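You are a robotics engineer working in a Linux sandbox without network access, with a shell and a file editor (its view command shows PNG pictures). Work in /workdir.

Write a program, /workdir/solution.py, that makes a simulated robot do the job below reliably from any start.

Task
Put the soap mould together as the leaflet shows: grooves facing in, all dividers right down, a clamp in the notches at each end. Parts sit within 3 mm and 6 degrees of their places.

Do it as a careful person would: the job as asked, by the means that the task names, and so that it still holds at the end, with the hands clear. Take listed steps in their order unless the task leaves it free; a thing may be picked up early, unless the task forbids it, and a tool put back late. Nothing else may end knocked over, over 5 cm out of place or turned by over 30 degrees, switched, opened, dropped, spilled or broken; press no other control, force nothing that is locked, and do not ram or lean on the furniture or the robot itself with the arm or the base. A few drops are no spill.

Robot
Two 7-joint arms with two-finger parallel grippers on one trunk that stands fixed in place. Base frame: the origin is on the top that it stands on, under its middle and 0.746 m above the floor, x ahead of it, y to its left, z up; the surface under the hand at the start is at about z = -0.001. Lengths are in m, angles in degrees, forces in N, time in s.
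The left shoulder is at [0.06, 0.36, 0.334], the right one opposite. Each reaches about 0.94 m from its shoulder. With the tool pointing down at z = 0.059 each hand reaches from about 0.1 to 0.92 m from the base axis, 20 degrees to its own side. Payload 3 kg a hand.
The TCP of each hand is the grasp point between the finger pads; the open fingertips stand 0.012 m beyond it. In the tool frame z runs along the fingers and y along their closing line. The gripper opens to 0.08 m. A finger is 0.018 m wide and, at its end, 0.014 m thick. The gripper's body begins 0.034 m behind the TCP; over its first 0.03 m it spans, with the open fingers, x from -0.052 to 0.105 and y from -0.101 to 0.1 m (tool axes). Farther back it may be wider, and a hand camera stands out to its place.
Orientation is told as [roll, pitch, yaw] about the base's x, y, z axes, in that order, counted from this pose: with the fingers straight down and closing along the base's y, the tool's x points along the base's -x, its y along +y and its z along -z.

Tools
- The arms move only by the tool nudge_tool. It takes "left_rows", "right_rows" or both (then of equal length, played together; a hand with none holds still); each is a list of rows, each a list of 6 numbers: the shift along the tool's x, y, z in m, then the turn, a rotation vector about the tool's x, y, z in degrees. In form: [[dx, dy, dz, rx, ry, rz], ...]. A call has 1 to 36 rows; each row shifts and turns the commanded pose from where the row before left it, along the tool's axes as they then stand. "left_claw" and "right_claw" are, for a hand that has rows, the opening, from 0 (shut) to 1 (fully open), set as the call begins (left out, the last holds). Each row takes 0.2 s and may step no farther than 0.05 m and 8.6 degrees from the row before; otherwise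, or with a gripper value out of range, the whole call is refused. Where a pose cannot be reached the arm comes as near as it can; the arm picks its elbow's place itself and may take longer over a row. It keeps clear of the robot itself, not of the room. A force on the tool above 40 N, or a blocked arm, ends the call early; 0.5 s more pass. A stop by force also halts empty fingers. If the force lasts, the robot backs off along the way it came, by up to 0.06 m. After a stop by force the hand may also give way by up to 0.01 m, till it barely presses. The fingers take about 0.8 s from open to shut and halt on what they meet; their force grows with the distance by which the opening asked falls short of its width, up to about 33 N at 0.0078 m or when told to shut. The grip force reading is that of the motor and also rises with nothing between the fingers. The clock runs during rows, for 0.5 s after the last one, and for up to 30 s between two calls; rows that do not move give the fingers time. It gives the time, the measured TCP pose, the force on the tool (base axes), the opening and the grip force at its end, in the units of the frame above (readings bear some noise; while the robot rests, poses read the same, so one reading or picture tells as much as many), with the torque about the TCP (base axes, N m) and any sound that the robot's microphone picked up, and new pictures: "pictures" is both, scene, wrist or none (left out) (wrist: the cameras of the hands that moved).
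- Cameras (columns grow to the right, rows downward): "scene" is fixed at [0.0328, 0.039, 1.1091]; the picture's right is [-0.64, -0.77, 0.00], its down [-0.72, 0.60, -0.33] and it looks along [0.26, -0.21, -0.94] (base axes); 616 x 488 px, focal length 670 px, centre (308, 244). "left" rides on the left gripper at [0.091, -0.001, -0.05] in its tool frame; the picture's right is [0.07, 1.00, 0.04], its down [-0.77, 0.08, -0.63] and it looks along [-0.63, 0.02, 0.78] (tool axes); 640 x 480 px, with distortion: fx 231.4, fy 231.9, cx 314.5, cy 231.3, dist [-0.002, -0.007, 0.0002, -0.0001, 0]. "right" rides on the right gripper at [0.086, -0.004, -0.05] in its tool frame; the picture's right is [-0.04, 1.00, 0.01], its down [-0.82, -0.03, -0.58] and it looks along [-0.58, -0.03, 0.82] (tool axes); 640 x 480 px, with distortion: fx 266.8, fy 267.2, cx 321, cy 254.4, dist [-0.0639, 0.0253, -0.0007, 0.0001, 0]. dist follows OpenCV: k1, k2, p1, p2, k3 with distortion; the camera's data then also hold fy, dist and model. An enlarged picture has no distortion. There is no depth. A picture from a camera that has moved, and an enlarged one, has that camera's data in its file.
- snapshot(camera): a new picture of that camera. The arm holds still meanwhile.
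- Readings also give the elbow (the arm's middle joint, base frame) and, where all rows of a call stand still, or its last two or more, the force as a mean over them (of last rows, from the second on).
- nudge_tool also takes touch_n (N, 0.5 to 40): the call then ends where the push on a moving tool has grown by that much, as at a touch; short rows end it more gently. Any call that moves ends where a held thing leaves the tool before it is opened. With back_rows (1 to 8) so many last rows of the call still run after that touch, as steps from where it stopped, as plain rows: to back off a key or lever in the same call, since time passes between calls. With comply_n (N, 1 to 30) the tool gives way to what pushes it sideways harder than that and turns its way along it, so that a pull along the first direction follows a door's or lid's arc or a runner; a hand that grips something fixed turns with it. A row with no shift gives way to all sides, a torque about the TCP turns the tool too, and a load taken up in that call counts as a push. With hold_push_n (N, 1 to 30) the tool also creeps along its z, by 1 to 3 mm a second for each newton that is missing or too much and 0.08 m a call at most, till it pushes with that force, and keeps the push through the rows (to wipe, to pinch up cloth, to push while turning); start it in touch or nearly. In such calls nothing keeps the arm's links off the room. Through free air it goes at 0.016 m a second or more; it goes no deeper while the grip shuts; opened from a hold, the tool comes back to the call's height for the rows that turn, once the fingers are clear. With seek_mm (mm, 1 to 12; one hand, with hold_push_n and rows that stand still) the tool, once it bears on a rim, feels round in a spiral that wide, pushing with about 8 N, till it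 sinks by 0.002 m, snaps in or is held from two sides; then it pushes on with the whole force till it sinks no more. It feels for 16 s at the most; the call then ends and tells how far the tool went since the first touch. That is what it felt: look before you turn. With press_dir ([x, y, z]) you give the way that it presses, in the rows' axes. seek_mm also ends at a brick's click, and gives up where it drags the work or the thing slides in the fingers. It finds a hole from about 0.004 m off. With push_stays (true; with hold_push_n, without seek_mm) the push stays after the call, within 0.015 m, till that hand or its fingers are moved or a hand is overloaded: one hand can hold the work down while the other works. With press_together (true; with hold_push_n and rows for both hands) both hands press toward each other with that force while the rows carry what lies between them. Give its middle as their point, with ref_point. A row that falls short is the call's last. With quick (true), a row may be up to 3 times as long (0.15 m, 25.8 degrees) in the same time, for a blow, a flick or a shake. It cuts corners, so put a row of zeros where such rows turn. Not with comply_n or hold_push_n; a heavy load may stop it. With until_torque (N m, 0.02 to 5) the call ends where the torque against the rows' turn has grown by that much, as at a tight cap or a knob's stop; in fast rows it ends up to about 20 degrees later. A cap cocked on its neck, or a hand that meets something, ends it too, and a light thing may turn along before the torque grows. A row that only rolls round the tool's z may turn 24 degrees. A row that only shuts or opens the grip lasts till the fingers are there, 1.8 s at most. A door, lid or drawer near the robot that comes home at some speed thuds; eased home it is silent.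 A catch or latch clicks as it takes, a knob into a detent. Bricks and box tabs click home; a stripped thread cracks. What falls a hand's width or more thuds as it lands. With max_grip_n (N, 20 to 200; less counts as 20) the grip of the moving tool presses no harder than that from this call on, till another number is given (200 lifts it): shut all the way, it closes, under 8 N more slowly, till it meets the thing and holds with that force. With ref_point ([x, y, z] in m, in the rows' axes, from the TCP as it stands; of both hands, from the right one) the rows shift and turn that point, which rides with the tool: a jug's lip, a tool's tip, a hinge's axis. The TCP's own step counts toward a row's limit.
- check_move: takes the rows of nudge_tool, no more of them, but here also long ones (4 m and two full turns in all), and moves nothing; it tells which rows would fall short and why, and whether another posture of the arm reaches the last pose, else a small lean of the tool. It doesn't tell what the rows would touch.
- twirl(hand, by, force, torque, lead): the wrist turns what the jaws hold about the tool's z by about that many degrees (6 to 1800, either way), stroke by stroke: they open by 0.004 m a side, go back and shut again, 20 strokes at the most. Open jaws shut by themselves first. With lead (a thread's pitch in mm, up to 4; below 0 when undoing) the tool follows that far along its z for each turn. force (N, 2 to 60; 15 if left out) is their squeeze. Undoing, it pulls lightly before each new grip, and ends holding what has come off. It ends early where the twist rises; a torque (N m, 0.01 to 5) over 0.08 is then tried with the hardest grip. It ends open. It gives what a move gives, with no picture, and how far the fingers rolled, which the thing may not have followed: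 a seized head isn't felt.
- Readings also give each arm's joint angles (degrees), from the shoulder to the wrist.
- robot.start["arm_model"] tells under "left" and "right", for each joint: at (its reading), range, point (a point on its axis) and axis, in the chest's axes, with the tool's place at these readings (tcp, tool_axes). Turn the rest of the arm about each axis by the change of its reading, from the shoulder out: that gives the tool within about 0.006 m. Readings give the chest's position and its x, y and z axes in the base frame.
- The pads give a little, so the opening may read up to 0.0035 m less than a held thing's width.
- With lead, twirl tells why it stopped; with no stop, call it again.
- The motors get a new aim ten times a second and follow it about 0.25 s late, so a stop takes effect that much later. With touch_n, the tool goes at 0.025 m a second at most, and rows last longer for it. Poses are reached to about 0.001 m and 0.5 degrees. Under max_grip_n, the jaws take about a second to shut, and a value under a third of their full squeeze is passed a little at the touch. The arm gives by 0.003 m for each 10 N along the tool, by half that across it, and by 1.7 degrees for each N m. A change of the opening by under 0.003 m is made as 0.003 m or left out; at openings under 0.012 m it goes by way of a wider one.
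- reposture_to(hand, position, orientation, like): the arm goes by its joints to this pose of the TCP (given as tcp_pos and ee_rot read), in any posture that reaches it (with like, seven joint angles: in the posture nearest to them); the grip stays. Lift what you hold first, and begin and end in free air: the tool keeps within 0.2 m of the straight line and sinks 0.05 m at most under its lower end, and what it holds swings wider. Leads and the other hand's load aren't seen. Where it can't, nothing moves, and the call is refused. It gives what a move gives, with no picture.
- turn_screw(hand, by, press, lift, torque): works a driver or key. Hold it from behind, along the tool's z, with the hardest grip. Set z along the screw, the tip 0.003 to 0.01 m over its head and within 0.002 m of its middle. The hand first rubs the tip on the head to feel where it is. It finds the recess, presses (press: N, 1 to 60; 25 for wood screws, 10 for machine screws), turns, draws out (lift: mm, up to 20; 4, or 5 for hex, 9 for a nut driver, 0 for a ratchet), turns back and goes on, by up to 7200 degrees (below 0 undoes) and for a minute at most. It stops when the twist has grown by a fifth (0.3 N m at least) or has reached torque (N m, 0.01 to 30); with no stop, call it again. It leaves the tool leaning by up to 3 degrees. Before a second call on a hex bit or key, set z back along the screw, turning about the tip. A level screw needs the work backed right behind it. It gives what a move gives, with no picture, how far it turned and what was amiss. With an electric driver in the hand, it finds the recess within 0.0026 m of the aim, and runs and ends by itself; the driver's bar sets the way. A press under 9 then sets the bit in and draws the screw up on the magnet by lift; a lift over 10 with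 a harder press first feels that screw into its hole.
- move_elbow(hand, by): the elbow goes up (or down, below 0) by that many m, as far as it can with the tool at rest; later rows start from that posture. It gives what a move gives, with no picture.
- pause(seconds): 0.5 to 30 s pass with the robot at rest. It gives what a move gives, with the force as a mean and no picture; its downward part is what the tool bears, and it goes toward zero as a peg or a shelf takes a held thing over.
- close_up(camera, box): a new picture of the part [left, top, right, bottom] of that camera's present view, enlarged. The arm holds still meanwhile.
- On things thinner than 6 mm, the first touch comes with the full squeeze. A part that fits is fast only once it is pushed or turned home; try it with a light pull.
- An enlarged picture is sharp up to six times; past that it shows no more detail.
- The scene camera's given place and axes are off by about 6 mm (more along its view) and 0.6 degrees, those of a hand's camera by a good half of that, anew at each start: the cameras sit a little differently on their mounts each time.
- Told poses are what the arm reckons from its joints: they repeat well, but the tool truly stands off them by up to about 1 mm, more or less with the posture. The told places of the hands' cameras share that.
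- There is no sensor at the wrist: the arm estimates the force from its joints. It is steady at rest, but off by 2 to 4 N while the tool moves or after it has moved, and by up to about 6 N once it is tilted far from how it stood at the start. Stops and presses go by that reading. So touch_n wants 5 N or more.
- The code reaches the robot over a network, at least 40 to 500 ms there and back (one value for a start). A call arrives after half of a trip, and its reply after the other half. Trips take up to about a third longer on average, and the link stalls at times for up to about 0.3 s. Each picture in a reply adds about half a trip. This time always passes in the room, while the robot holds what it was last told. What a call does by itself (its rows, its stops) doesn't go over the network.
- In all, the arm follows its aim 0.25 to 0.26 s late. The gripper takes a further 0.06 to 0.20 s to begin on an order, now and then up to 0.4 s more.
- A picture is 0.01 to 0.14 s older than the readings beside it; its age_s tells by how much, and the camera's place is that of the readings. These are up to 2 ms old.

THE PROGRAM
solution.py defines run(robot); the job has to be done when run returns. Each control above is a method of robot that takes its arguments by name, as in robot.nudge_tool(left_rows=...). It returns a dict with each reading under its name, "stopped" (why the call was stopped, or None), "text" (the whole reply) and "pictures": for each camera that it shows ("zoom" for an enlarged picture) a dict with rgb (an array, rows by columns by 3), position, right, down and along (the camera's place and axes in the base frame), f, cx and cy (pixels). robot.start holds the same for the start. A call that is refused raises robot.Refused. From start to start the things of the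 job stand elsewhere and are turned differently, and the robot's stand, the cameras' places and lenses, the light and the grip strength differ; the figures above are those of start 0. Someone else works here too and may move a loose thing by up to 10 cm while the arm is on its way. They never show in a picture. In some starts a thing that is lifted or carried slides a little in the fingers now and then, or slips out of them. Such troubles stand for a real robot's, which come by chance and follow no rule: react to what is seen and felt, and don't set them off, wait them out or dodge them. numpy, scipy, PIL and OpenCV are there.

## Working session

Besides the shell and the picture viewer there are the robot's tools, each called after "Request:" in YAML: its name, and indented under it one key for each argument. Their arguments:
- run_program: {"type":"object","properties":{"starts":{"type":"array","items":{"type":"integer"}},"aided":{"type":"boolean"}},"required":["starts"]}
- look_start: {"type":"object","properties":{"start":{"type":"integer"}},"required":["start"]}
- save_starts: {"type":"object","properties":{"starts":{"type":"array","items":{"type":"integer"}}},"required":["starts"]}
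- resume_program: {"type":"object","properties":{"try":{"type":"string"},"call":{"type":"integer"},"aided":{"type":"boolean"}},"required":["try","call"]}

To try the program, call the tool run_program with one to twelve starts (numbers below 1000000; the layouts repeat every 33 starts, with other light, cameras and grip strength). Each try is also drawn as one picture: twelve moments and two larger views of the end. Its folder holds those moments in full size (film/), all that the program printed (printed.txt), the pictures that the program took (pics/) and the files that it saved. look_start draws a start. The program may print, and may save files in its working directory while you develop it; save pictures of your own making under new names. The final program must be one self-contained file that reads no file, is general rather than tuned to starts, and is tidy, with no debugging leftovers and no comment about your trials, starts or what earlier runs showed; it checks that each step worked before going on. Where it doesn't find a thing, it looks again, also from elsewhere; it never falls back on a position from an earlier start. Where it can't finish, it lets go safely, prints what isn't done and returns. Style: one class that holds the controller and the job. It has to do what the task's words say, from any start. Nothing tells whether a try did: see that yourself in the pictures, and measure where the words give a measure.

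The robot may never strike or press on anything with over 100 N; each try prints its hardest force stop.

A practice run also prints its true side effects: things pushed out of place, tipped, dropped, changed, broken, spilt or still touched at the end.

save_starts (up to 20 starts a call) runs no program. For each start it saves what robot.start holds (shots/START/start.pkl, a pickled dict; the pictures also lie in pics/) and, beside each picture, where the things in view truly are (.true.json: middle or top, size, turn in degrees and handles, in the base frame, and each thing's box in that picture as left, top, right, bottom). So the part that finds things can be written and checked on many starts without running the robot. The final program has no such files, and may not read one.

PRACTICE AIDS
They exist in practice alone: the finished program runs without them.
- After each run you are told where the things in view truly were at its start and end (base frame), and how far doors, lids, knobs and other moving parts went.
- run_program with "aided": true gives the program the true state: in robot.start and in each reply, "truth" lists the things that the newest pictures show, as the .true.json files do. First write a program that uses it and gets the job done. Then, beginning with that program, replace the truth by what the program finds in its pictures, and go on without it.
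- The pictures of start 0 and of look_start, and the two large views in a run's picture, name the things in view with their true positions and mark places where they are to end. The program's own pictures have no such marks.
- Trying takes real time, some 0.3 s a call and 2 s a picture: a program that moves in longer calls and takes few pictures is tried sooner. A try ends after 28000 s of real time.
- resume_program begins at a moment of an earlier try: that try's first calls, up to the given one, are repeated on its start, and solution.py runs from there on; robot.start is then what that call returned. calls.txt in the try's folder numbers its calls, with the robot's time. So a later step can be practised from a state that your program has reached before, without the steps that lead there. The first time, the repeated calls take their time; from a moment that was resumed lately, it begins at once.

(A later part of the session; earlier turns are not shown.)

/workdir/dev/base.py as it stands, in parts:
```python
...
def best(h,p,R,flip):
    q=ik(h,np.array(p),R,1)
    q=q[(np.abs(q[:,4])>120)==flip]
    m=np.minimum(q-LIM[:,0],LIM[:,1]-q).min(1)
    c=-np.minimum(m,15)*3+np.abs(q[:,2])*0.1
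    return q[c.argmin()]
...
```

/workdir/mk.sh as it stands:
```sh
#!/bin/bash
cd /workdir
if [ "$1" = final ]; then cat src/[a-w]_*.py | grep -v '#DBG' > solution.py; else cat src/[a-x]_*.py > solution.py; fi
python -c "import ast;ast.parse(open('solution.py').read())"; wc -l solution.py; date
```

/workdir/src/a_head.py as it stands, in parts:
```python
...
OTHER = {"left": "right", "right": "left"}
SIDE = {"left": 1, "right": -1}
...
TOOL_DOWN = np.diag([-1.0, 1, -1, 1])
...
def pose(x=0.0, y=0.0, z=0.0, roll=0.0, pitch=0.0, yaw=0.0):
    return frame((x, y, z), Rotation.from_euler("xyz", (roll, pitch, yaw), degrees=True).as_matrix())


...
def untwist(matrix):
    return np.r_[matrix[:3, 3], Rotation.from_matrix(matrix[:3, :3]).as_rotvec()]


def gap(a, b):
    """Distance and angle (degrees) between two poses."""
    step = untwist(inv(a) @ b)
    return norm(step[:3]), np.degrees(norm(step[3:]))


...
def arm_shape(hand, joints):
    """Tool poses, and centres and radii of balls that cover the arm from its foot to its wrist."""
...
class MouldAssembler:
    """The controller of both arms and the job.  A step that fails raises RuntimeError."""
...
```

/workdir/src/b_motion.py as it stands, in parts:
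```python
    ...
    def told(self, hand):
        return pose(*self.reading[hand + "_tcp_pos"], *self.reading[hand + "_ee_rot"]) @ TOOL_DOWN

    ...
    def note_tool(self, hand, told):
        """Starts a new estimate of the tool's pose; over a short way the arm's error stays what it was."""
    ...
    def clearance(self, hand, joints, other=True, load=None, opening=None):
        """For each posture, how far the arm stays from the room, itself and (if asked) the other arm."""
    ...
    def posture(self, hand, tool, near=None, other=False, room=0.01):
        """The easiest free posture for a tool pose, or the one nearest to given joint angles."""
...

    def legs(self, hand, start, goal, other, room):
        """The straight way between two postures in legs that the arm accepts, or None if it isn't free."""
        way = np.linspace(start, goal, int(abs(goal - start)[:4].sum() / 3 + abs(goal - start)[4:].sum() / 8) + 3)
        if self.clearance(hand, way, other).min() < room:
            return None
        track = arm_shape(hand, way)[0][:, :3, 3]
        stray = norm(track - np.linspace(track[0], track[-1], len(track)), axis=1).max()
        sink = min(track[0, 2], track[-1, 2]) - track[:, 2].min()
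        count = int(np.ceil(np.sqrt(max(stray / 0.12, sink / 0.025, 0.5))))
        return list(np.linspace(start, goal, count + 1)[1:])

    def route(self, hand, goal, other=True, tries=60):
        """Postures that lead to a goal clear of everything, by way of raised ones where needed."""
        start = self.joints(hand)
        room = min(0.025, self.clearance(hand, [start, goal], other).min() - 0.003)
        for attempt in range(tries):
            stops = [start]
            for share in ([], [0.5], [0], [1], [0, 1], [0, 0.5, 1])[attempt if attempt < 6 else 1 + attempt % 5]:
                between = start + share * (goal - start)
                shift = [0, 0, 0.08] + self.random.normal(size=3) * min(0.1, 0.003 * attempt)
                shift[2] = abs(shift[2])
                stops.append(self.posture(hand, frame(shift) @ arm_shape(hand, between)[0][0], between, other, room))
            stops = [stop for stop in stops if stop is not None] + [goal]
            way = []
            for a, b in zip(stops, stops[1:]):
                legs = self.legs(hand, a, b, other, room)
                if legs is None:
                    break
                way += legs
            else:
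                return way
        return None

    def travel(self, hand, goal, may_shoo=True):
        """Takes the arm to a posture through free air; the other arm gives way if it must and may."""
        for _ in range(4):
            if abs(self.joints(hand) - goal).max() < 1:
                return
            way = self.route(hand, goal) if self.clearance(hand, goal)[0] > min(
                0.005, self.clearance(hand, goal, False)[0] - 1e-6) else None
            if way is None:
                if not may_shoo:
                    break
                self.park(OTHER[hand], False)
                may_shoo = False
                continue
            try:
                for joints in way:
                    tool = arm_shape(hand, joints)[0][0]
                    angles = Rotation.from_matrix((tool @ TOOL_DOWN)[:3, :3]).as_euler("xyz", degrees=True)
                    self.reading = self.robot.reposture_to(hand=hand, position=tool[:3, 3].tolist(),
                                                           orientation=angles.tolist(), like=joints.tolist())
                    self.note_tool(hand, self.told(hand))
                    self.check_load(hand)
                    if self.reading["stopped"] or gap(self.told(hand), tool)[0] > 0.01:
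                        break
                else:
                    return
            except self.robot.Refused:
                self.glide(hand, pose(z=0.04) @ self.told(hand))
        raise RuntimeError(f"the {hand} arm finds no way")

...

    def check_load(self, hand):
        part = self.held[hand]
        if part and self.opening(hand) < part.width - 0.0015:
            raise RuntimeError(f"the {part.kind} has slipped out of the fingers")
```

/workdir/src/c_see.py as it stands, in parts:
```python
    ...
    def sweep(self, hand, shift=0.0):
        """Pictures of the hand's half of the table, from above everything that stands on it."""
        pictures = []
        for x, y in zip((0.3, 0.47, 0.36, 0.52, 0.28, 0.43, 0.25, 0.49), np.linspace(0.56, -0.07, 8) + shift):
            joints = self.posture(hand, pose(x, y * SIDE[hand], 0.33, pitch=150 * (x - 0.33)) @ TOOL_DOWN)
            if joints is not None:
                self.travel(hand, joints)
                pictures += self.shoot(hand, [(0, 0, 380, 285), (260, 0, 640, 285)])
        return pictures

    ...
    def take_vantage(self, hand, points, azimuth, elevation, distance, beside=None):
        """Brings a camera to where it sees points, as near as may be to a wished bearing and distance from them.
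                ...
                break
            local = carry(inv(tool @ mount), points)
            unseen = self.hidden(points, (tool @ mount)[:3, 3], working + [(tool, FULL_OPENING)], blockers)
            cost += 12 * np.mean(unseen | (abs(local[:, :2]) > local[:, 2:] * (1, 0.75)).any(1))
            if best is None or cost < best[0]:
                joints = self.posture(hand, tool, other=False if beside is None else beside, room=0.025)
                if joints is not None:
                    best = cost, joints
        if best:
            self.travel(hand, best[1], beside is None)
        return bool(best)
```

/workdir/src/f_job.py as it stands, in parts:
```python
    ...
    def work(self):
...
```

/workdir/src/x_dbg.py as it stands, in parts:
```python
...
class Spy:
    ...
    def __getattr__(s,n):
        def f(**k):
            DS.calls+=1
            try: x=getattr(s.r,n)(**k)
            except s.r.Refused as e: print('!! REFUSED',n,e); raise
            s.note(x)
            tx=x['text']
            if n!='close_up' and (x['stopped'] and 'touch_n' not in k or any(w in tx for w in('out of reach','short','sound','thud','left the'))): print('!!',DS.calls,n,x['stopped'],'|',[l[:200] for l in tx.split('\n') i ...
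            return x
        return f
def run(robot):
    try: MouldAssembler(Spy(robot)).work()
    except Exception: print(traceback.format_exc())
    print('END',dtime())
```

Request:
run_program:
  starts: [2]
  aided: true

```text
start 2: the program ran to its end; ended at 220 s after 129 calls; force stops 0; side effects: sm side1 is still touched; picture: runs/013_start2/film.png
truly, at the start (base frame, m): soap mould base middle [0.329, -0.147, 0.017], turned -75.0 degrees; long wall middle [0.276, 0.145, 0.032], turned 103.0 degrees; end wall middle [0.358, -0.328, 0.028], turned 13.0 degrees; mould clamp middle [0.428, -0.508, 0.021], turned 98.0 degrees; long wall middle [0.228, 0.134, 0.032], turned -77.0 degrees; end wall middle [0.367, -0.366, 0.028], turned -167.0 degrees; mould clamp middle [0.375, -0.602, 0.01], turned 66.0 degrees; long divider middle [0.331, 0.148, 0.032], turned -77.0 degrees; cross divider middle [0.375, -0.401, 0.032], turned 13.0 degrees; cross divider middle [0.383, -0.435, 0.032], turned 13.0 degrees; cross divider middle [0.392, -0.469, 0.032], turned 13.0 degrees; mould leaflet middle [0.572, -0.093, 0.129], turned -77.0 degrees; carboy pump middle [0.968, -0.051, 0.259], slid to -0.0 (shut 0.0, open 0.03); mould parts board middle [0.345, -0.147, 0.008], turned -77.0 degrees
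truly, at the end (base frame, m): soap mould base middle [0.329, -0.147, 0.017], turned -75.0 degrees; long wall middle [0.392, -0.13, 0.043], turned 105.0 degrees; end wall middle [0.358, -0.328, 0.028], turned 13.0 degrees; mould clamp middle [0.428, -0.508, 0.021], turned 98.0 degrees; long wall middle [0.266, -0.163, 0.058], turned -75.0 degrees; end wall middle [0.367, -0.366, 0.028], turned -167.0 degrees; mould clamp middle [0.375, -0.602, 0.01], turned 66.0 degrees; long divider middle [0.331, 0.148, 0.032], turned -77.0 degrees; cross divider middle [0.375, -0.401, 0.032], turned 13.0 degrees; cross divider middle [0.383, -0.435, 0.032], turned 13.0 degrees; cross divider middle [0.392, -0.469, 0.032], turned 13.0 degrees; mould parts board middle [0.345, -0.147, 0.008], turned -77.0 degrees; mould leaflet middle [0.572, -0.093, 0.129], turned -77.0 degrees
truly, parts that move: carboy pump slides from 0 (shut) to 30 (open) mm: -0 at the start, -0 to -0 on the way, -0 at the end
   long wall 0.76 err[0.4 0.2 -0.7 | 0.0 -0.0 0.3]
   cross divider 0.78 err[0.4 -0.2 0.4 | 0.0 -6.4 -179.5]
   long wall 0.73 err[0.0 0.5 -0.7 | -0.1 -0.0 0.3]
   cross divider 0.81 err[0.5 -0.1 0.3 | -3.9 0.0 0.3]
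   cross divider 0.78 err[-0.6 0.1 0.2 | -4.0 0.1 0.3]
   clamp 0.67 err[0.2 -0.1 -0.5 | 2.0 -0.0 0.5]
PLAN long wall right 0.1 clock 130.7 real 148 cpu 41 call 73
pick right long wall 0.82 82.0 [-0.3 0.3 0.1 | -0.2 0.0 0.0] grip [0.0 0.0 17.2 | 0.0 0.0 0.0]
  width 0.0116 0.011616515775798114 25.3 None [-1.4, -1.6, 1.3]
   m 3 0.82 0.70 inhand [0.1 0.2 0.5 | -0.2 -0.0 -0.1] F [-0.2, -0.1, 0.0] [-0.08, 0.08, 0.1] 
   m 4 0.88 0.79 inhand [0.1 0.0 -0.0 | 0.1 -0.0 -0.0] F [-1.3, 1.3, 0.7] [-0.22, -0.14, -0.01] 
over 0 [[0.24, 0.06, 2.76], [0.24, -0.34, 2.7]]
   m 5 0.83 0.78 inhand [0.0 0.1 -0.0 | 0.2 0.1 0.0] F [-1.5, -1.3, 0.7] [0.08, -0.09, 0.05] 
IN   0 [[0.27, 0.02, -3.25], [0.27, -0.47, -3.66]]
   m 6 0.84 0.79 inhand [-0.2 0.0 0.1 | 0.1 -0.0 0.0] F [-0.1, -1.0, -0.8] [-0.16, 0.06, 0.0] 
DOWN [[0.27, 0.01, 0.22], [0.27, -0.48, -0.09]]
PLAN long wall left 3.6 clock 191.4 real 229 cpu 43 call 110
pick left long wall 0.77 92.5 [0.0 -0.2 -0.2 | -0.3 -0.0 -0.0] grip [0.0 0.0 17.2 | 0.0 22.0 0.0]
  width 0.0116 0.011616515775798114 24.7 None [-1.4, -2.7, 0.6]
!! REFUSED reposture_to it found no way there; nothing moved
!! REFUSED reposture_to it found no way there; nothing moved
!! REFUSED reposture_to it found no way there; nothing moved
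!! REFUSED reposture_to it found no way there; nothing moved
Traceback (most recent call last):
  File "solution.py", line 1135, in run
    try: MouldAssembler(Spy(robot)).work()
         ~~~~~~~~~~~~~~~~~~~~~~~~~~~~~~~^^
  File "solution.py", line 1090, in work
    self.insert(plan.hand, plan.part, plan.seat, plan.way, [plan.at_seat, plan.over_seat])
    ~~~~~~~~~~~^^^^^^^^^^^^^^^^^^^^^^^^^^^^^^^^^^^^^^^^^^^^^^^^^^^^^^^^^^^^^^^^^^^^^^^^^^^
  File "solution.py", line 1048, in insert
    if not self.take_vantage(OTHER[hand], spots, np.degrees(np.arctan2(goal[1, 1], goal[0, 1])), 35, 0.2, beside):
           ~~~~~~~~~~~~~~~~~^^^^^^^^^^^^^^^^^^^^^^^^^^^^^^^^^^^^^^^^^^^^^^^^^^^^^^^^^^^^^^^^^^^^^^^^^^^^^^^^^^^^^
  File "solution.py", line 498, in take_vantage
    self.travel(hand, best[1], beside is None)
    ~~~~~~~~~~~^^^^^^^^^^^^^^^^^^^^^^^^^^^^^^^
  File "solution.py", line 417, in travel
    raise RuntimeError(f"the {hand} arm finds no way")
RuntimeError: the right arm finds no way

END real 263 cpu 44 call 129
```

```bash
cd /workdir; head -24 runs/013_start2/printed.txt; python - <<'EOF'
s=open('src/x_dbg.py').read()
s=s.replace("except s.r.Refused as e: print('!! REFUSED',n,e); raise","""except s.r.Refused as e:
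                print('!! REFUSED',n,e)
                if n=='reposture_to':
                    m=DS.m;h=k['hand'];row=untwist(inv(m.told(h))@pose(*k['position'],*k['orientation'])@TOOL_DOWN);row[3:]=np.degrees(row[3:])
                    print('   ',h,m.joints(h).round().tolist(),'->',np.round(k['like']).tolist(),'other',m.joints(OTHER[h]).round().tolist(),np.round(k['position'],3),(m.clearance(h,np.linspace(m.joints(h),k['like'],8))*1e3).round())
                    print('   ',s.r.check_move(**{h+'_rows':[row.tolist()]})['text'][:400]);DS.calls+=1
                raise""")
s=s.replace("try: MouldAssembler(Spy(robot)).work()","DS.m=MouldAssembler(Spy(robot))\n    try: DS.m.work()")
s=s.replace("except Exception: print(traceback.format_exc())","except Exception: print('\\n'.join(l for l in traceback.format_exc().split('\\n') if 'File' in l or 'Error' in l))")
open('src/x_dbg.py','w').write(s)
s=open('src/f_job.py').read()
s=s.replace('''        if not self.take_vantage(OTHER[hand], spots, np.degrees(np.arctan2(goal[1, 1], goal[0, 1])), 35, 0.2, beside):
''','''        bearing = np.degrees(np.arctan2(goal[1, 1], goal[0, 1]))
        if not any(self.take_vantage(OTHER[hand], spots, bearing, 35, far, beside) for far in (0.2, 0.24, 0.28, 0.32)):
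''')
open('src/f_job.py','w').write(s)
s=open('src/c_see.py').read()
s=s.replace('''        if best:
            self.travel(hand, best[1], beside is None)
        return bool(best)
''','''        return bool(best) and self.try_travel(hand, best[1], beside is None)
''')
s=s.replace('''            if joints is not None:
                self.travel(hand, joints)
''','''            if joints is not None and self.try_travel(hand, joints):
''')
open('src/c_see.py','w').write(s)
s=open('src/b_motion.py').read()
i=s.index('    def travel(');j=s.index('    def check_load')
s=s[:i]+'''    def follow(self, hand, way):
        """Takes the arm through postures; tells whether it arrived."""
        for joints in way:
            tool = arm_shape(hand, joints)[0][0]
            angles = Rotation.from_matrix((tool @ TOOL_DOWN)[:3, :3]).as_euler("xyz", degrees=True)
            try:
                self.reading = self.robot.reposture_to(hand=hand, position=tool[:3, 3].tolist(),
                                                       orientation=angles.tolist(), like=joints.tolist())
            except self.robot.Refused:
                return False
            self.note_tool(hand, self.told(hand))
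            self.check_load(hand)
            if self.reading["stopped"] or gap(self.told(hand), tool)[0] > 0.01:
                return False
        return True

    def try_travel(self, hand, goal, may_shoo=True):
        """Takes the arm to a posture through free air; the other arm gives way if it must and may."""
        if abs(self.joints(hand) - goal).max() < 1:
            return True
        if self.clearance(hand, goal)[0] >= min(0.02 * may_shoo, self.clearance(hand, goal, False)[0]):
            for detour in (0, 6):
                way = self.route(hand, goal, detour)
                if way and self.follow(hand, way):
                    return True
        return may_shoo and self.park(OTHER[hand], False) and self.try_travel(hand, goal, False)

    def travel(self, hand, goal, may_shoo=True):
        if not self.try_travel(hand, goal, may_shoo) and not (
                self.park(hand, may_shoo) and self.try_travel(hand, goal, may_shoo)):
            raise RuntimeError(f"the {hand} arm finds no way")

    def park(self, hand, may_shoo=True):
        aside = self.posture(hand, pose(0.36, 0.6 * SIDE[hand], 0.34) @ TOOL_DOWN, room=-1)
        return self.try_travel(hand, aside, may_shoo)

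'''+s[j:]
s=s.replace('def route(self, hand, goal, other=True, tries=60):','def route(self, hand, goal, detour):')
s=s.replace('self.clearance(hand, [start, goal], other)','self.clearance(hand, [start, goal])').replace('for attempt in range(tries):','for attempt in range(detour, 50):').replace('between, other, room)','between, True, room)').replace('self.legs(hand, a, b, other, room)','self.legs(hand, a, b, room)').replace('def legs(self, hand, start, goal, other, room)','def legs(self, hand, start, goal, room)').replace('self.clearance(hand, way, other)','self.clearance(hand, way)')
open('src/b_motion.py','w').write(s)
EOF
./mk.sh
```

```text
base [0.59 0.59 0.59 0.59 0.28 0.23] (np.float64(0.7583182968219094), np.float64(3642.5), 'err[-2.4 -0.7 -0.7 | -0.2 -0.1 179.7]')
leaflet [0.75 0.46 0.46 0.75 0.44 0.48] (np.float64(0.8739064189246722), np.float64(527.5), 'err[-1.3 -1.6 -2.8 | 0.3 -0.2 0.3]')
found clamp 0.76 0.76 320.5 err[3.1 -2.4 0.5 | -0.2 0.8 -179.7]
found end wall 0.75 0.75 644.5 err[-0.7 1.8 -0.9 | -0.6 -0.2 0.3]
found long divider 0.73 0.73 1192.0 err[-1.8 -0.2 -0.3 | -3.8 0.0 0.3]
found end wall 0.72 0.77 520.0 err[0.9 -2.2 -0.7 | 0.5 0.1 0.3]
found long wall 0.71 0.71 1810.5 err[1.8 0.9 -1.7 | -0.2 0.1 0.3]
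found cross divider 0.7 0.76 485.5 err[-0.4 2.2 0.4 | 0.4 -6.5 -179.5]
found long wall 0.68 0.68 1923.5 err[-1.6 -0.2 -1.7 | -0.0 -0.0 0.3]
found cross divider 0.67 0.79 419.5 err[-0.4 2.4 0.6 | -3.9 -0.2 0.3]
found cross divider 0.66 0.75 397.0 err[-1.5 2.7 0.5 | -4.1 -0.2 0.3]
found clamp 0.58 0.61 420.5 err[1.6 -2.9 0.2 | 1.4 0.3 0.4]
scale 0.9680429813165095 [ 0.1  2.6  4.   1.9  3.7 -0.8] [ 2.  -0.2  1.5 -0.6  2.8 -5.2]
   base 0.77 err[-0.5 -0.0 -0.1 | -0.0 -0.0 179.7]
   leaflet 0.87 err[-1.3 -1.6 -2.8 | 0.3 -0.2 0.3]
   clamp 0.8 err[0.5 -0.3 -0.1 | -0.1 0.5 -179.7]
   end wall 0.78 err[0.0 -0.3 -0.6 | -0.3 0.0 0.4]
   long divider 0.76 err[-0.3 0.5 0.4 | -3.9 -0.0 0.3]
   end wall 0.81 err[0.0 0.1 -0.6 | 0.5 -0.0 0.4]
   long wall 0.76 err[0.4 0.2 -0.7 | 0.0 -0.0 0.3]
   cross divider 0.78 err[0.4 -0.2 0.4 | 0.0 -6.4 -179.5]
   long wall 0.73 err[0.0 0.5 -0.7 | -0.1 -0.0 0.3]
   cross divider 0.81 err[0.5 -0.1 0.3 | -3.9 0.0 0.3]
   cross divider 0.78 err[-0.6 0.1 0.2 | -4.0 0.1 0.3]
1146 solution.py
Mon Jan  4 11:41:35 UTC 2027
```

Request:
run_program:
  starts: [2,1,0]
  aided: true

```text
start 2: the program ran to its end; ended at 302 s after 233 calls; force stops 0; side effects: none; picture: runs/014_start2/film.png
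truly, at the start (base frame, m): soap mould base middle [0.329, -0.147, 0.017], turned -75.0 degrees; long wall middle [0.276, 0.145, 0.032], turned 103.0 degrees; end wall middle [0.358, -0.328, 0.028], turned 13.0 degrees; mould clamp middle [0.428, -0.508, 0.021], turned 98.0 degrees; long wall middle [0.228, 0.134, 0.032], turned -77.0 degrees; end wall middle [0.367, -0.366, 0.028], turned -167.0 degrees; mould clamp middle [0.375, -0.602, 0.01], turned 66.0 degrees; long divider middle [0.331, 0.148, 0.032], turned -77.0 degrees; cross divider middle [0.375, -0.401, 0.032], turned 13.0 degrees; cross divider middle [0.383, -0.435, 0.032], turned 13.0 degrees; cross divider middle [0.392, -0.469, 0.032], turned 13.0 degrees; mould leaflet middle [0.572, -0.093, 0.129], turned -77.0 degrees; carboy pump middle [0.968, -0.051, 0.259], slid to -0.0 (shut 0.0, open 0.03); mould parts board middle [0.345, -0.147, 0.008], turned -77.0 degrees
truly, at the end (base frame, m): soap mould base middle [0.329, -0.147, 0.017], turned -75.0 degrees; long wall middle [0.392, -0.13, 0.043], turned 105.0 degrees; end wall middle [0.358, -0.329, 0.028], turned 13.0 degrees; mould clamp middle [0.428, -0.508, 0.021], turned 98.0 degrees; long wall middle [0.266, -0.163, 0.043], turned -75.0 degrees; end wall middle [0.367, -0.366, 0.028], turned -167.0 degrees; mould clamp middle [0.375, -0.602, 0.01], turned 66.0 degrees; cross divider middle [0.375, -0.401, 0.032], turned 13.0 degrees; cross divider middle [0.383, -0.435, 0.032], turned 13.0 degrees; cross divider middle [0.392, -0.469, 0.032], turned 13.0 degrees; mould parts board middle [0.345, -0.147, 0.008], turned -77.0 degrees; mould leaflet middle [0.572, -0.093, 0.129], turned -77.0 degrees
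truly, parts that move: carboy pump slides from 0 (shut) to 30 (open) mm: -0 at the start, -0 to -0 on the way, -0 at the end
[0.02, -0.49, 2.31], [0.02, 0.7, 2.73]]
   m 14 0.91 0.00 0.78 inhand [0.0 0.0 0.1 | 0.0 0.0 -0.0] F [-1.0, -1.1, -1.1] [0.09, -0.25, -0.06] 
over 0 [[0.06, -0.44, 1.63], [0.06, 0.75, 2.11]]
   m 15 0.91 0.00 0.78 inhand [-0.1 -0.0 -0.1 | -0.0 0.0 0.0] F [-0.7, -0.9, -0.6] [0.12, -0.1, -0.08] 
over 0 [[0.21, 0.68, 2.59], [0.21, -0.38, 3.05]]
   m 16 0.91 0.00 0.78 inhand [0.1 -0.0 0.2 | -0.1 -0.0 -0.0] F [0.3, -2.4, -1.3] [0.2, 0.01, -0.23] 
over 0 [[-0.21, 0.23, 2.83], [-0.21, -0.71, 2.35]]
   m 17 0.91 0.00 0.78 inhand [-0.1 -0.0 -0.1 | -0.0 0.0 -0.0] F [-0.7, -1.1, -0.6] [0.08, -0.18, -0.18] 
over 0 [[-0.29, -0.77, 2.31], [-0.3, 0.53, 2.75]]
   m 18 0.92 0.00 0.78 inhand [0.0 0.0 0.1 | 0.0 -0.0 0.0] F [-1.1, -1.1, 0.0] [0.06, -0.21, -0.06] 
over 0 [[0.36, -0.14, 2.18], [0.36, -1.04, 2.6]]
   m 19 0.91 0.00 0.78 inhand [-0.0 -0.0 -0.1 | -0.0 0.0 -0.0] F [-0.8, -0.5, 0.6] [0.05, -0.23, 0.12] 
over 0 [[0.1, -0.21, 2.33], [0.09, 0.74, 1.67]]
   m 20 0.91 0.00 0.77 inhand [0.0 -0.0 0.0 | -0.0 -0.0 0.0] F [0.2, -1.1, -1.0] [0.06, -0.1, 0.01] 
over 0 [[-0.24, -0.24, 2.93], [-0.24, 0.74, 2.32]]
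   m 21 0.91 0.00 0.78 inhand [-0.1 -0.0 -0.1 | 0.0 -0.0 -0.0] F [-1.7, -0.7, -0.6] [0.08, -0.34, -0.12] 
over 0 [[0.5, 0.32, 1.08], [0.49, -0.93, 2.57]]
   m 22 0.91 0.00 0.78 inhand [-0.0 -0.0 -0.1 | -0.0 0.0 0.0] F [-0.1, -0.4, -2.2] [0.1, -0.03, 0.1] 
over 0 [[-0.14, -0.48, 3.61], [-0.15, 0.5, 1.93]]
   m 23 0.70 0.00 0.77 inhand [0.1 -0.0 -0.1 | -0.0 -0.0 0.0] F [0.3, -2.9, -0.4] [0.28, -0.08, 0.08] 
IN   0 [[-0.34, -0.55, -3.07], [-0.35, 0.28, -4.36]]
   m 24 0.69 0.57 0.76 inhand [-0.1 -0.1 -0.1 | -0.1 -0.1 0.0] F [-0.8, -1.4, -1.0] [0.07, -0.13, 0.14] 
DOWN [[-0.13, -0.08, 0.05], [-0.13, -0.42, 0.11]]
PLAN end wall left 0.4 clock 283.5 real 400 cpu 45 call 223
pick left end wall 0.83 41.5 [0.3 -0.0 -0.0 | 0.1 0.0 0.0] grip [0.0 0.0 13.3 | 0.0 0.0 180.0]
  width 0.0097 0.009682597020893921 24.9 None [0.4, -0.6, 1.2]
!! 233 nudge_tool stopped in row 4 (left hand): the held thing left the tool; the commanded pose is now the measured one | ['stopped in row 4 (left hand): the held thing left the tool; the commanded pose is now the measured one']
  File "solution.py", line 1144, in run
  File "solution.py", line 1090, in work
  File "solution.py", line 980, in pick
  File "solution.py", line 429, in check_load
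    raise RuntimeError(f"the {part.kind} has slipped out of the fingers")
RuntimeError: the end wall has slipped out of the fingers
END real 418 cpu 45 call 233

start 1: the program ran to its end; ended at 160 s after 102 calls; force stops 0; side effects: none; picture: runs/014_start1/film.png
truly, at the start (base frame, m): soap mould base middle [0.315, 0.138, 0.019], turned -98.0 degrees; long wall middle [0.369, 0.411, 0.033], turned -99.0 degrees; end wall middle [0.274, -0.04, 0.029], turned -8.0 degrees; mould clamp middle [0.251, -0.234, 0.022], turned -106.0 degrees; long wall middle [0.323, 0.417, 0.033], turned -98.0 degrees; end wall middle [0.268, -0.077, 0.029], turned 172.0 degrees; mould clamp middle [0.25, -0.343, 0.017], turned 160.0 degrees; long divider middle [0.416, 0.394, 0.033], turned -98.0 degrees; cross divider middle [0.263, -0.114, 0.033], turned -8.0 degrees; cross divider middle [0.258, -0.147, 0.033], turned -8.0 degrees; cross divider middle [0.253, -0.18, 0.033], turned -8.0 degrees; mould leaflet middle [0.556, 0.092, 0.132], turned -98.0 degrees; mould parts board middle [0.327, 0.126, 0.01], turned -98.0 degrees; lantern button middle [0.819, -0.482, 0.164], slid to -0.0 (shut 0.0, open 0.005); carboy pump middle [0.927, -0.018, 0.261], slid to -0.0 (shut 0.0, open 0.03); rechargeable lantern middle [0.868, -0.503, 0.23], turned -113.0 degrees
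truly, at the end (base frame, m): soap mould base middle [0.315, 0.138, 0.019], turned -98.0 degrees; long wall middle [0.369, 0.411, 0.033], turned -99.0 degrees; end wall middle [0.274, -0.04, 0.029], turned -8.0 degrees; mould clamp middle [0.251, -0.234, 0.022], turned -106.0 degrees; long wall middle [0.323, 0.417, 0.033], turned -98.0 degrees; end wall middle [0.268, -0.077, 0.029], turned 172.0 degrees; mould clamp middle [0.25, -0.343, 0.017], turned 160.0 degrees; long divider middle [0.416, 0.394, 0.033], turned -98.0 degrees; cross divider middle [0.263, -0.114, 0.033], turned -8.0 degrees; cross divider middle [0.258, -0.147, 0.033], turned -8.0 degrees; cross divider middle [0.253, -0.18, 0.033], turned -8.0 degrees; mould parts board middle [0.327, 0.126, 0.01], turned -98.0 degrees; mould leaflet middle [0.556, 0.092, 0.132], turned -98.0 degrees
truly, parts that move: lantern button slides from 0 (shut) to 5 (open) mm: -0 at the start, -0 to -0 on the way, -0 at the end; carboy pump slides from 0 (shut) to 30 (open) mm: -0 at the start, -0 to -0 on the way, -0 at the end
ong wall 0.76 err[-0.8 -0.3 -2.0 | -0.2 0.0 -0.4]
   clamp 0.77 err[-0.2 -0.6 -1.7 | -1.4 4.1 0.5]
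   end wall 0.79 err[-0.2 -0.5 -2.2 | 0.1 0.0 -0.4]
   long divider 0.72 err[-0.6 0.0 -1.3 | -0.0 -6.9 179.4]
   cross divider 0.79 err[-0.2 -0.2 -1.4 | 3.7 -0.0 -0.3]
   cross divider 0.81 err[0.0 -0.3 -1.4 | 0.0 -5.7 179.6]
   cross divider 0.82 err[-0.0 -0.3 -1.5 | 3.6 -0.0 -0.4]
   clamp 0.73 err[-0.1 -0.3 -1.7 | -0.4 -0.0 0.4]
PLAN long wall right 3.6 clock 124.1 real 152 cpu 40 call 80
!! REFUSED reposture_to it found no way there; nothing moved
    right [70.0, 46.0, -0.0, 65.0, 1.0, 70.0, -12.0] -> [70.0, 50.0, 1.0, 71.0, -0.0, 60.0, -11.0] other [-38.0, -29.0, -1.0, 147.0, -0.0, 63.0, -38.0] [0.313 0.352 0.147] [24. 23. 23. 22. 22. 21. 21. 21.]
    every row is in reach
!! REFUSED reposture_to it found no way there; nothing moved
    right [70.0, 46.0, -0.0, 65.0, 1.0, 70.0, -12.0] -> [70.0, 50.0, 1.0, 71.0, -0.0, 60.0, -11.0] other [-38.0, -29.0, -1.0, 147.0, -0.0, 63.0, -38.0] [0.313 0.352 0.147] [24. 23. 23. 22. 22. 21. 21. 21.]
    every row is in reach
!! REFUSED reposture_to it found no way there; nothing moved
    right [69.0, 44.0, 1.0, 68.0, -1.0, 68.0, -11.0] -> [70.0, 50.0, 1.0, 71.0, -0.0, 60.0, -11.0] other [-38.0, -29.0, -1.0, 147.0, -0.0, 63.0, -38.0] [0.313 0.352 0.147] [24. 23. 23. 22. 22. 21. 21. 21.]
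    every row is in reach
!! REFUSED reposture_to it found no way there; nothing moved
    right [68.0, 37.0, 2.0, 66.0, -1.0, 76.0, -11.0] -> [70.0, 50.0, 1.0, 71.0, -0.0, 60.0, -11.0] other [-38.0, -29.0, -1.0, 147.0, -0.0, 63.0, -38.0] [0.313 0.352 0.147] [22. 26. 25. 25. 24. 23. 21. 21.]
    every row is in reach
!! REFUSED reposture_to it found no way there; nothing moved
    right [68.0, 37.0, 2.0, 66.0, -1.0, 76.0, -11.0] -> [70.0, 50.0, 1.0, 71.0, -0.0, 60.0, -11.0] other [-38.0, -29.0, -1.0, 147.0, -0.0, 63.0, -38.0] [0.313 0.352 0.147] [22. 26. 25. 25. 24. 23. 21. 21.]
    every row is in reach
!! REFUSED reposture_to it found no way there; nothing moved
    right [68.0, 37.0, 2.0, 66.0, -1.0, 76.0, -11.0] -> [70.0, 50.0, 1.0, 71.0, -0.0, 60.0, -11.0] other [-38.0, -29.0, -1.0, 147.0, -0.0, 63.0, -38.0] [0.313 0.352 0.147] [22. 26. 25. 25. 24. 23. 21. 21.]
    every row is in reach
  File "solution.py", line 1144, in run
  File "solution.py", line 1089, in work
  File "solution.py", line 420, in travel
    raise RuntimeError(f"the {hand} arm finds no way")
RuntimeError: the right arm finds no way
END real 175 cpu 40 call 102

start 0: the program ran to its end; ended at 272 s after 219 calls; force stops 0; side effects: none; picture: runs/014_start0/film.png
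truly, at the start (base frame, m): soap mould base middle [0.3, -0.083, 0.019], turned 0.0 degrees; long wall middle [0.347, 0.216, 0.035], turned 87.0 degrees; end wall middle [0.29, -0.265, 0.031], turned -3.0 degrees; mould clamp middle [0.264, -0.463, 0.024], turned 103.0 degrees; long wall middle [0.299, 0.219, 0.035], turned -93.0 degrees; end wall middle [0.287, -0.304, 0.031], turned 177.0 degrees; mould clamp middle [0.232, -0.551, 0.018], turned -64.0 degrees; long divider middle [0.402, 0.203, 0.036], turned -93.0 degrees; cross divider middle [0.285, -0.34, 0.036], turned -3.0 degrees; cross divider middle [0.283, -0.375, 0.036], turned -3.0 degrees; cross divider middle [0.281, -0.41, 0.036], turned -3.0 degrees; mould leaflet middle [0.561, -0.1, 0.132], turned -93.0 degrees; carboy pump middle [0.936, -0.172, 0.261], slid to -0.0 (shut 0.0, open 0.03); mould parts board middle [0.33, -0.086, 0.011], turned -93.0 degrees
truly, at the end (base frame, m): soap mould base middle [0.3, -0.083, 0.019], turned 0.0 degrees; long wall middle [0.3, -0.149, 0.045], turned 0.0 degrees; end wall middle [0.29, -0.265, 0.031], turned -3.0 degrees; mould clamp middle [0.264, -0.463, 0.024], turned 103.0 degrees; long wall middle [0.3, -0.016, 0.045], turned 180.0 degrees; end wall middle [0.287, -0.304, 0.031], turned 177.0 degrees; mould clamp middle [0.232, -0.551, 0.018], turned -64.0 degrees; long divider middle [0.402, 0.203, 0.036], turned -93.0 degrees; cross divider middle [0.285, -0.34, 0.036], turned -3.0 degrees; cross divider middle [0.283, -0.375, 0.036], turned -3.0 degrees; cross divider middle [0.281, -0.41, 0.036], turned -3.0 degrees
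truly, parts that move: carboy pump slides from 0 (shut) to 30 (open) mm: -0 at the start, -0 to -0 on the way, -0 at the end
0.01] 
over 0 [[-0.31, 0.16, 2.83], [-0.31, -0.31, 1.73]]
   m 12 0.75 0.84 inhand [0.1 -0.0 0.0 | -0.0 -0.0 0.0] F [-2.4, 1.2, 0.6] [-0.05, -0.25, 0.02] 
IN   0 [[-0.19, 0.59, -3.45], [-0.19, -0.02, -4.45]]
   m 13 0.75 0.84 inhand [-0.0 -0.0 -0.0 | 0.0 0.1 0.0] F [-2.8, 0.3, 0.2] [0.07, -0.36, 0.05] 
DOWN [[-0.29, 0.23, -0.26], [-0.29, -0.25, 0.02]]
PLAN long wall right 3.0 clock 198.4 real 266 cpu 41 call 148
pick right long wall 0.8 80.0 [-0.2 0.2 -0.0 | -0.2 0.1 0.0] grip [24.4 0.0 17.4 | 15.7 0.0 179.3]
  width 0.0118 0.011711319996240477 32.7 None [-2.1, 2.0, -0.1]
   m 15 0.69 0.82 0.77 inhand [0.1 0.1 0.4 | -0.5 -0.1 0.0] F [-1.7, 0.6, -0.8] [-0.02, -0.13, 0.06] 
   m 16 0.68 0.85 0.79 inhand [0.1 0.1 0.0 | 0.2 -0.0 0.0] F [-1.3, 1.3, 0.8] [-0.06, -0.23, -0.01] 
over 0 [[-0.0, 0.2, 2.4], [-0.0, 0.05, 2.89]]
   m 17 0.54 0.84 0.78 inhand [-0.1 0.1 -0.0 | 0.2 0.0 0.0] F [-2.8, 1.7, -0.9] [-0.14, -0.34, -0.05] stopped in row 5 (right hand): the force on the tool changed by as much as was asked; the commanded pose now lies on the row's line, as far along as the tool got
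IN   0 [[0.03, 0.72, -1.91], [0.03, 0.29, -1.25]]
   m 18 0.69 0.86 0.80 inhand [0.0 0.0 0.0 | 0.0 -0.0 -0.0] F [-0.7, 1.5, -1.2] [-0.15, -0.08, 0.01] 
over 0 [[0.03, 0.43, 3.31], [0.03, 0.08, 2.61]]
   m 19 0.67 0.86 0.80 inhand [-0.0 0.0 -0.0 | 0.0 -0.0 0.0] F [-1.3, 1.5, -1.1] [-0.05, -0.14, 0.13] 
over 0 [[0.05, 0.51, 3.13], [0.05, 0.17, 2.44]]
   m 20 0.67 0.86 0.79 inhand [-0.0 0.0 -0.0 | 0.0 -0.0 0.0] F [-1.5, 2.5, -1.2] [-0.21, -0.22, 0.1] 
over 0 [[0.5, -1.81, 1.8], [0.49, -0.38, 2.72]]
   m 21 0.69 0.86 0.79 inhand [0.0 0.0 -0.0 | 0.0 -0.0 -0.0] F [-1.3, 1.7, 0.5] [-0.27, -0.25, 0.17] 
over 0 [[0.15, 0.52, 2.24], [0.15, 0.37, 2.33]]
   m 22 0.69 0.86 0.80 inhand [-0.0 0.0 -0.0 | 0.0 -0.0 0.0] F [0.8, 2.9, 1.4] [-0.35, -0.05, 0.17] 
over 0 [[0.12, 0.5, 2.84], [0.12, 0.35, 2.93]]
   m 23 0.59 0.83 0.76 inhand [-0.0 0.0 -0.0 | 0.1 -0.0 -0.0] F [1.2, 3.1, 0.6] [-0.26, 0.02, 0.1] 
IN   0 [[-0.23, 0.78, -4.02], [-0.23, 0.15, -3.59]]
   m 24 0.58 0.84 0.78 inhand [0.0 0.0 -0.0 | 0.1 -0.1 -0.0] F [-0.6, 2.7, 1.0] [-0.05, -0.16, 0.03] 
DOWN [[0.62, -0.05, 0.41], [0.62, -0.35, 0.21]]
PLAN end wall left 0.6 clock 261.0 real 375 cpu 43 call 215
  File "solution.py", line 1144, in run
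  File "solution.py", line 1089, in work
  File "solution.py", line 420, in travel
    raise RuntimeError(f"the {hand} arm finds no way")
RuntimeError: the left arm finds no way
END real 382 cpu 43 call 219
```

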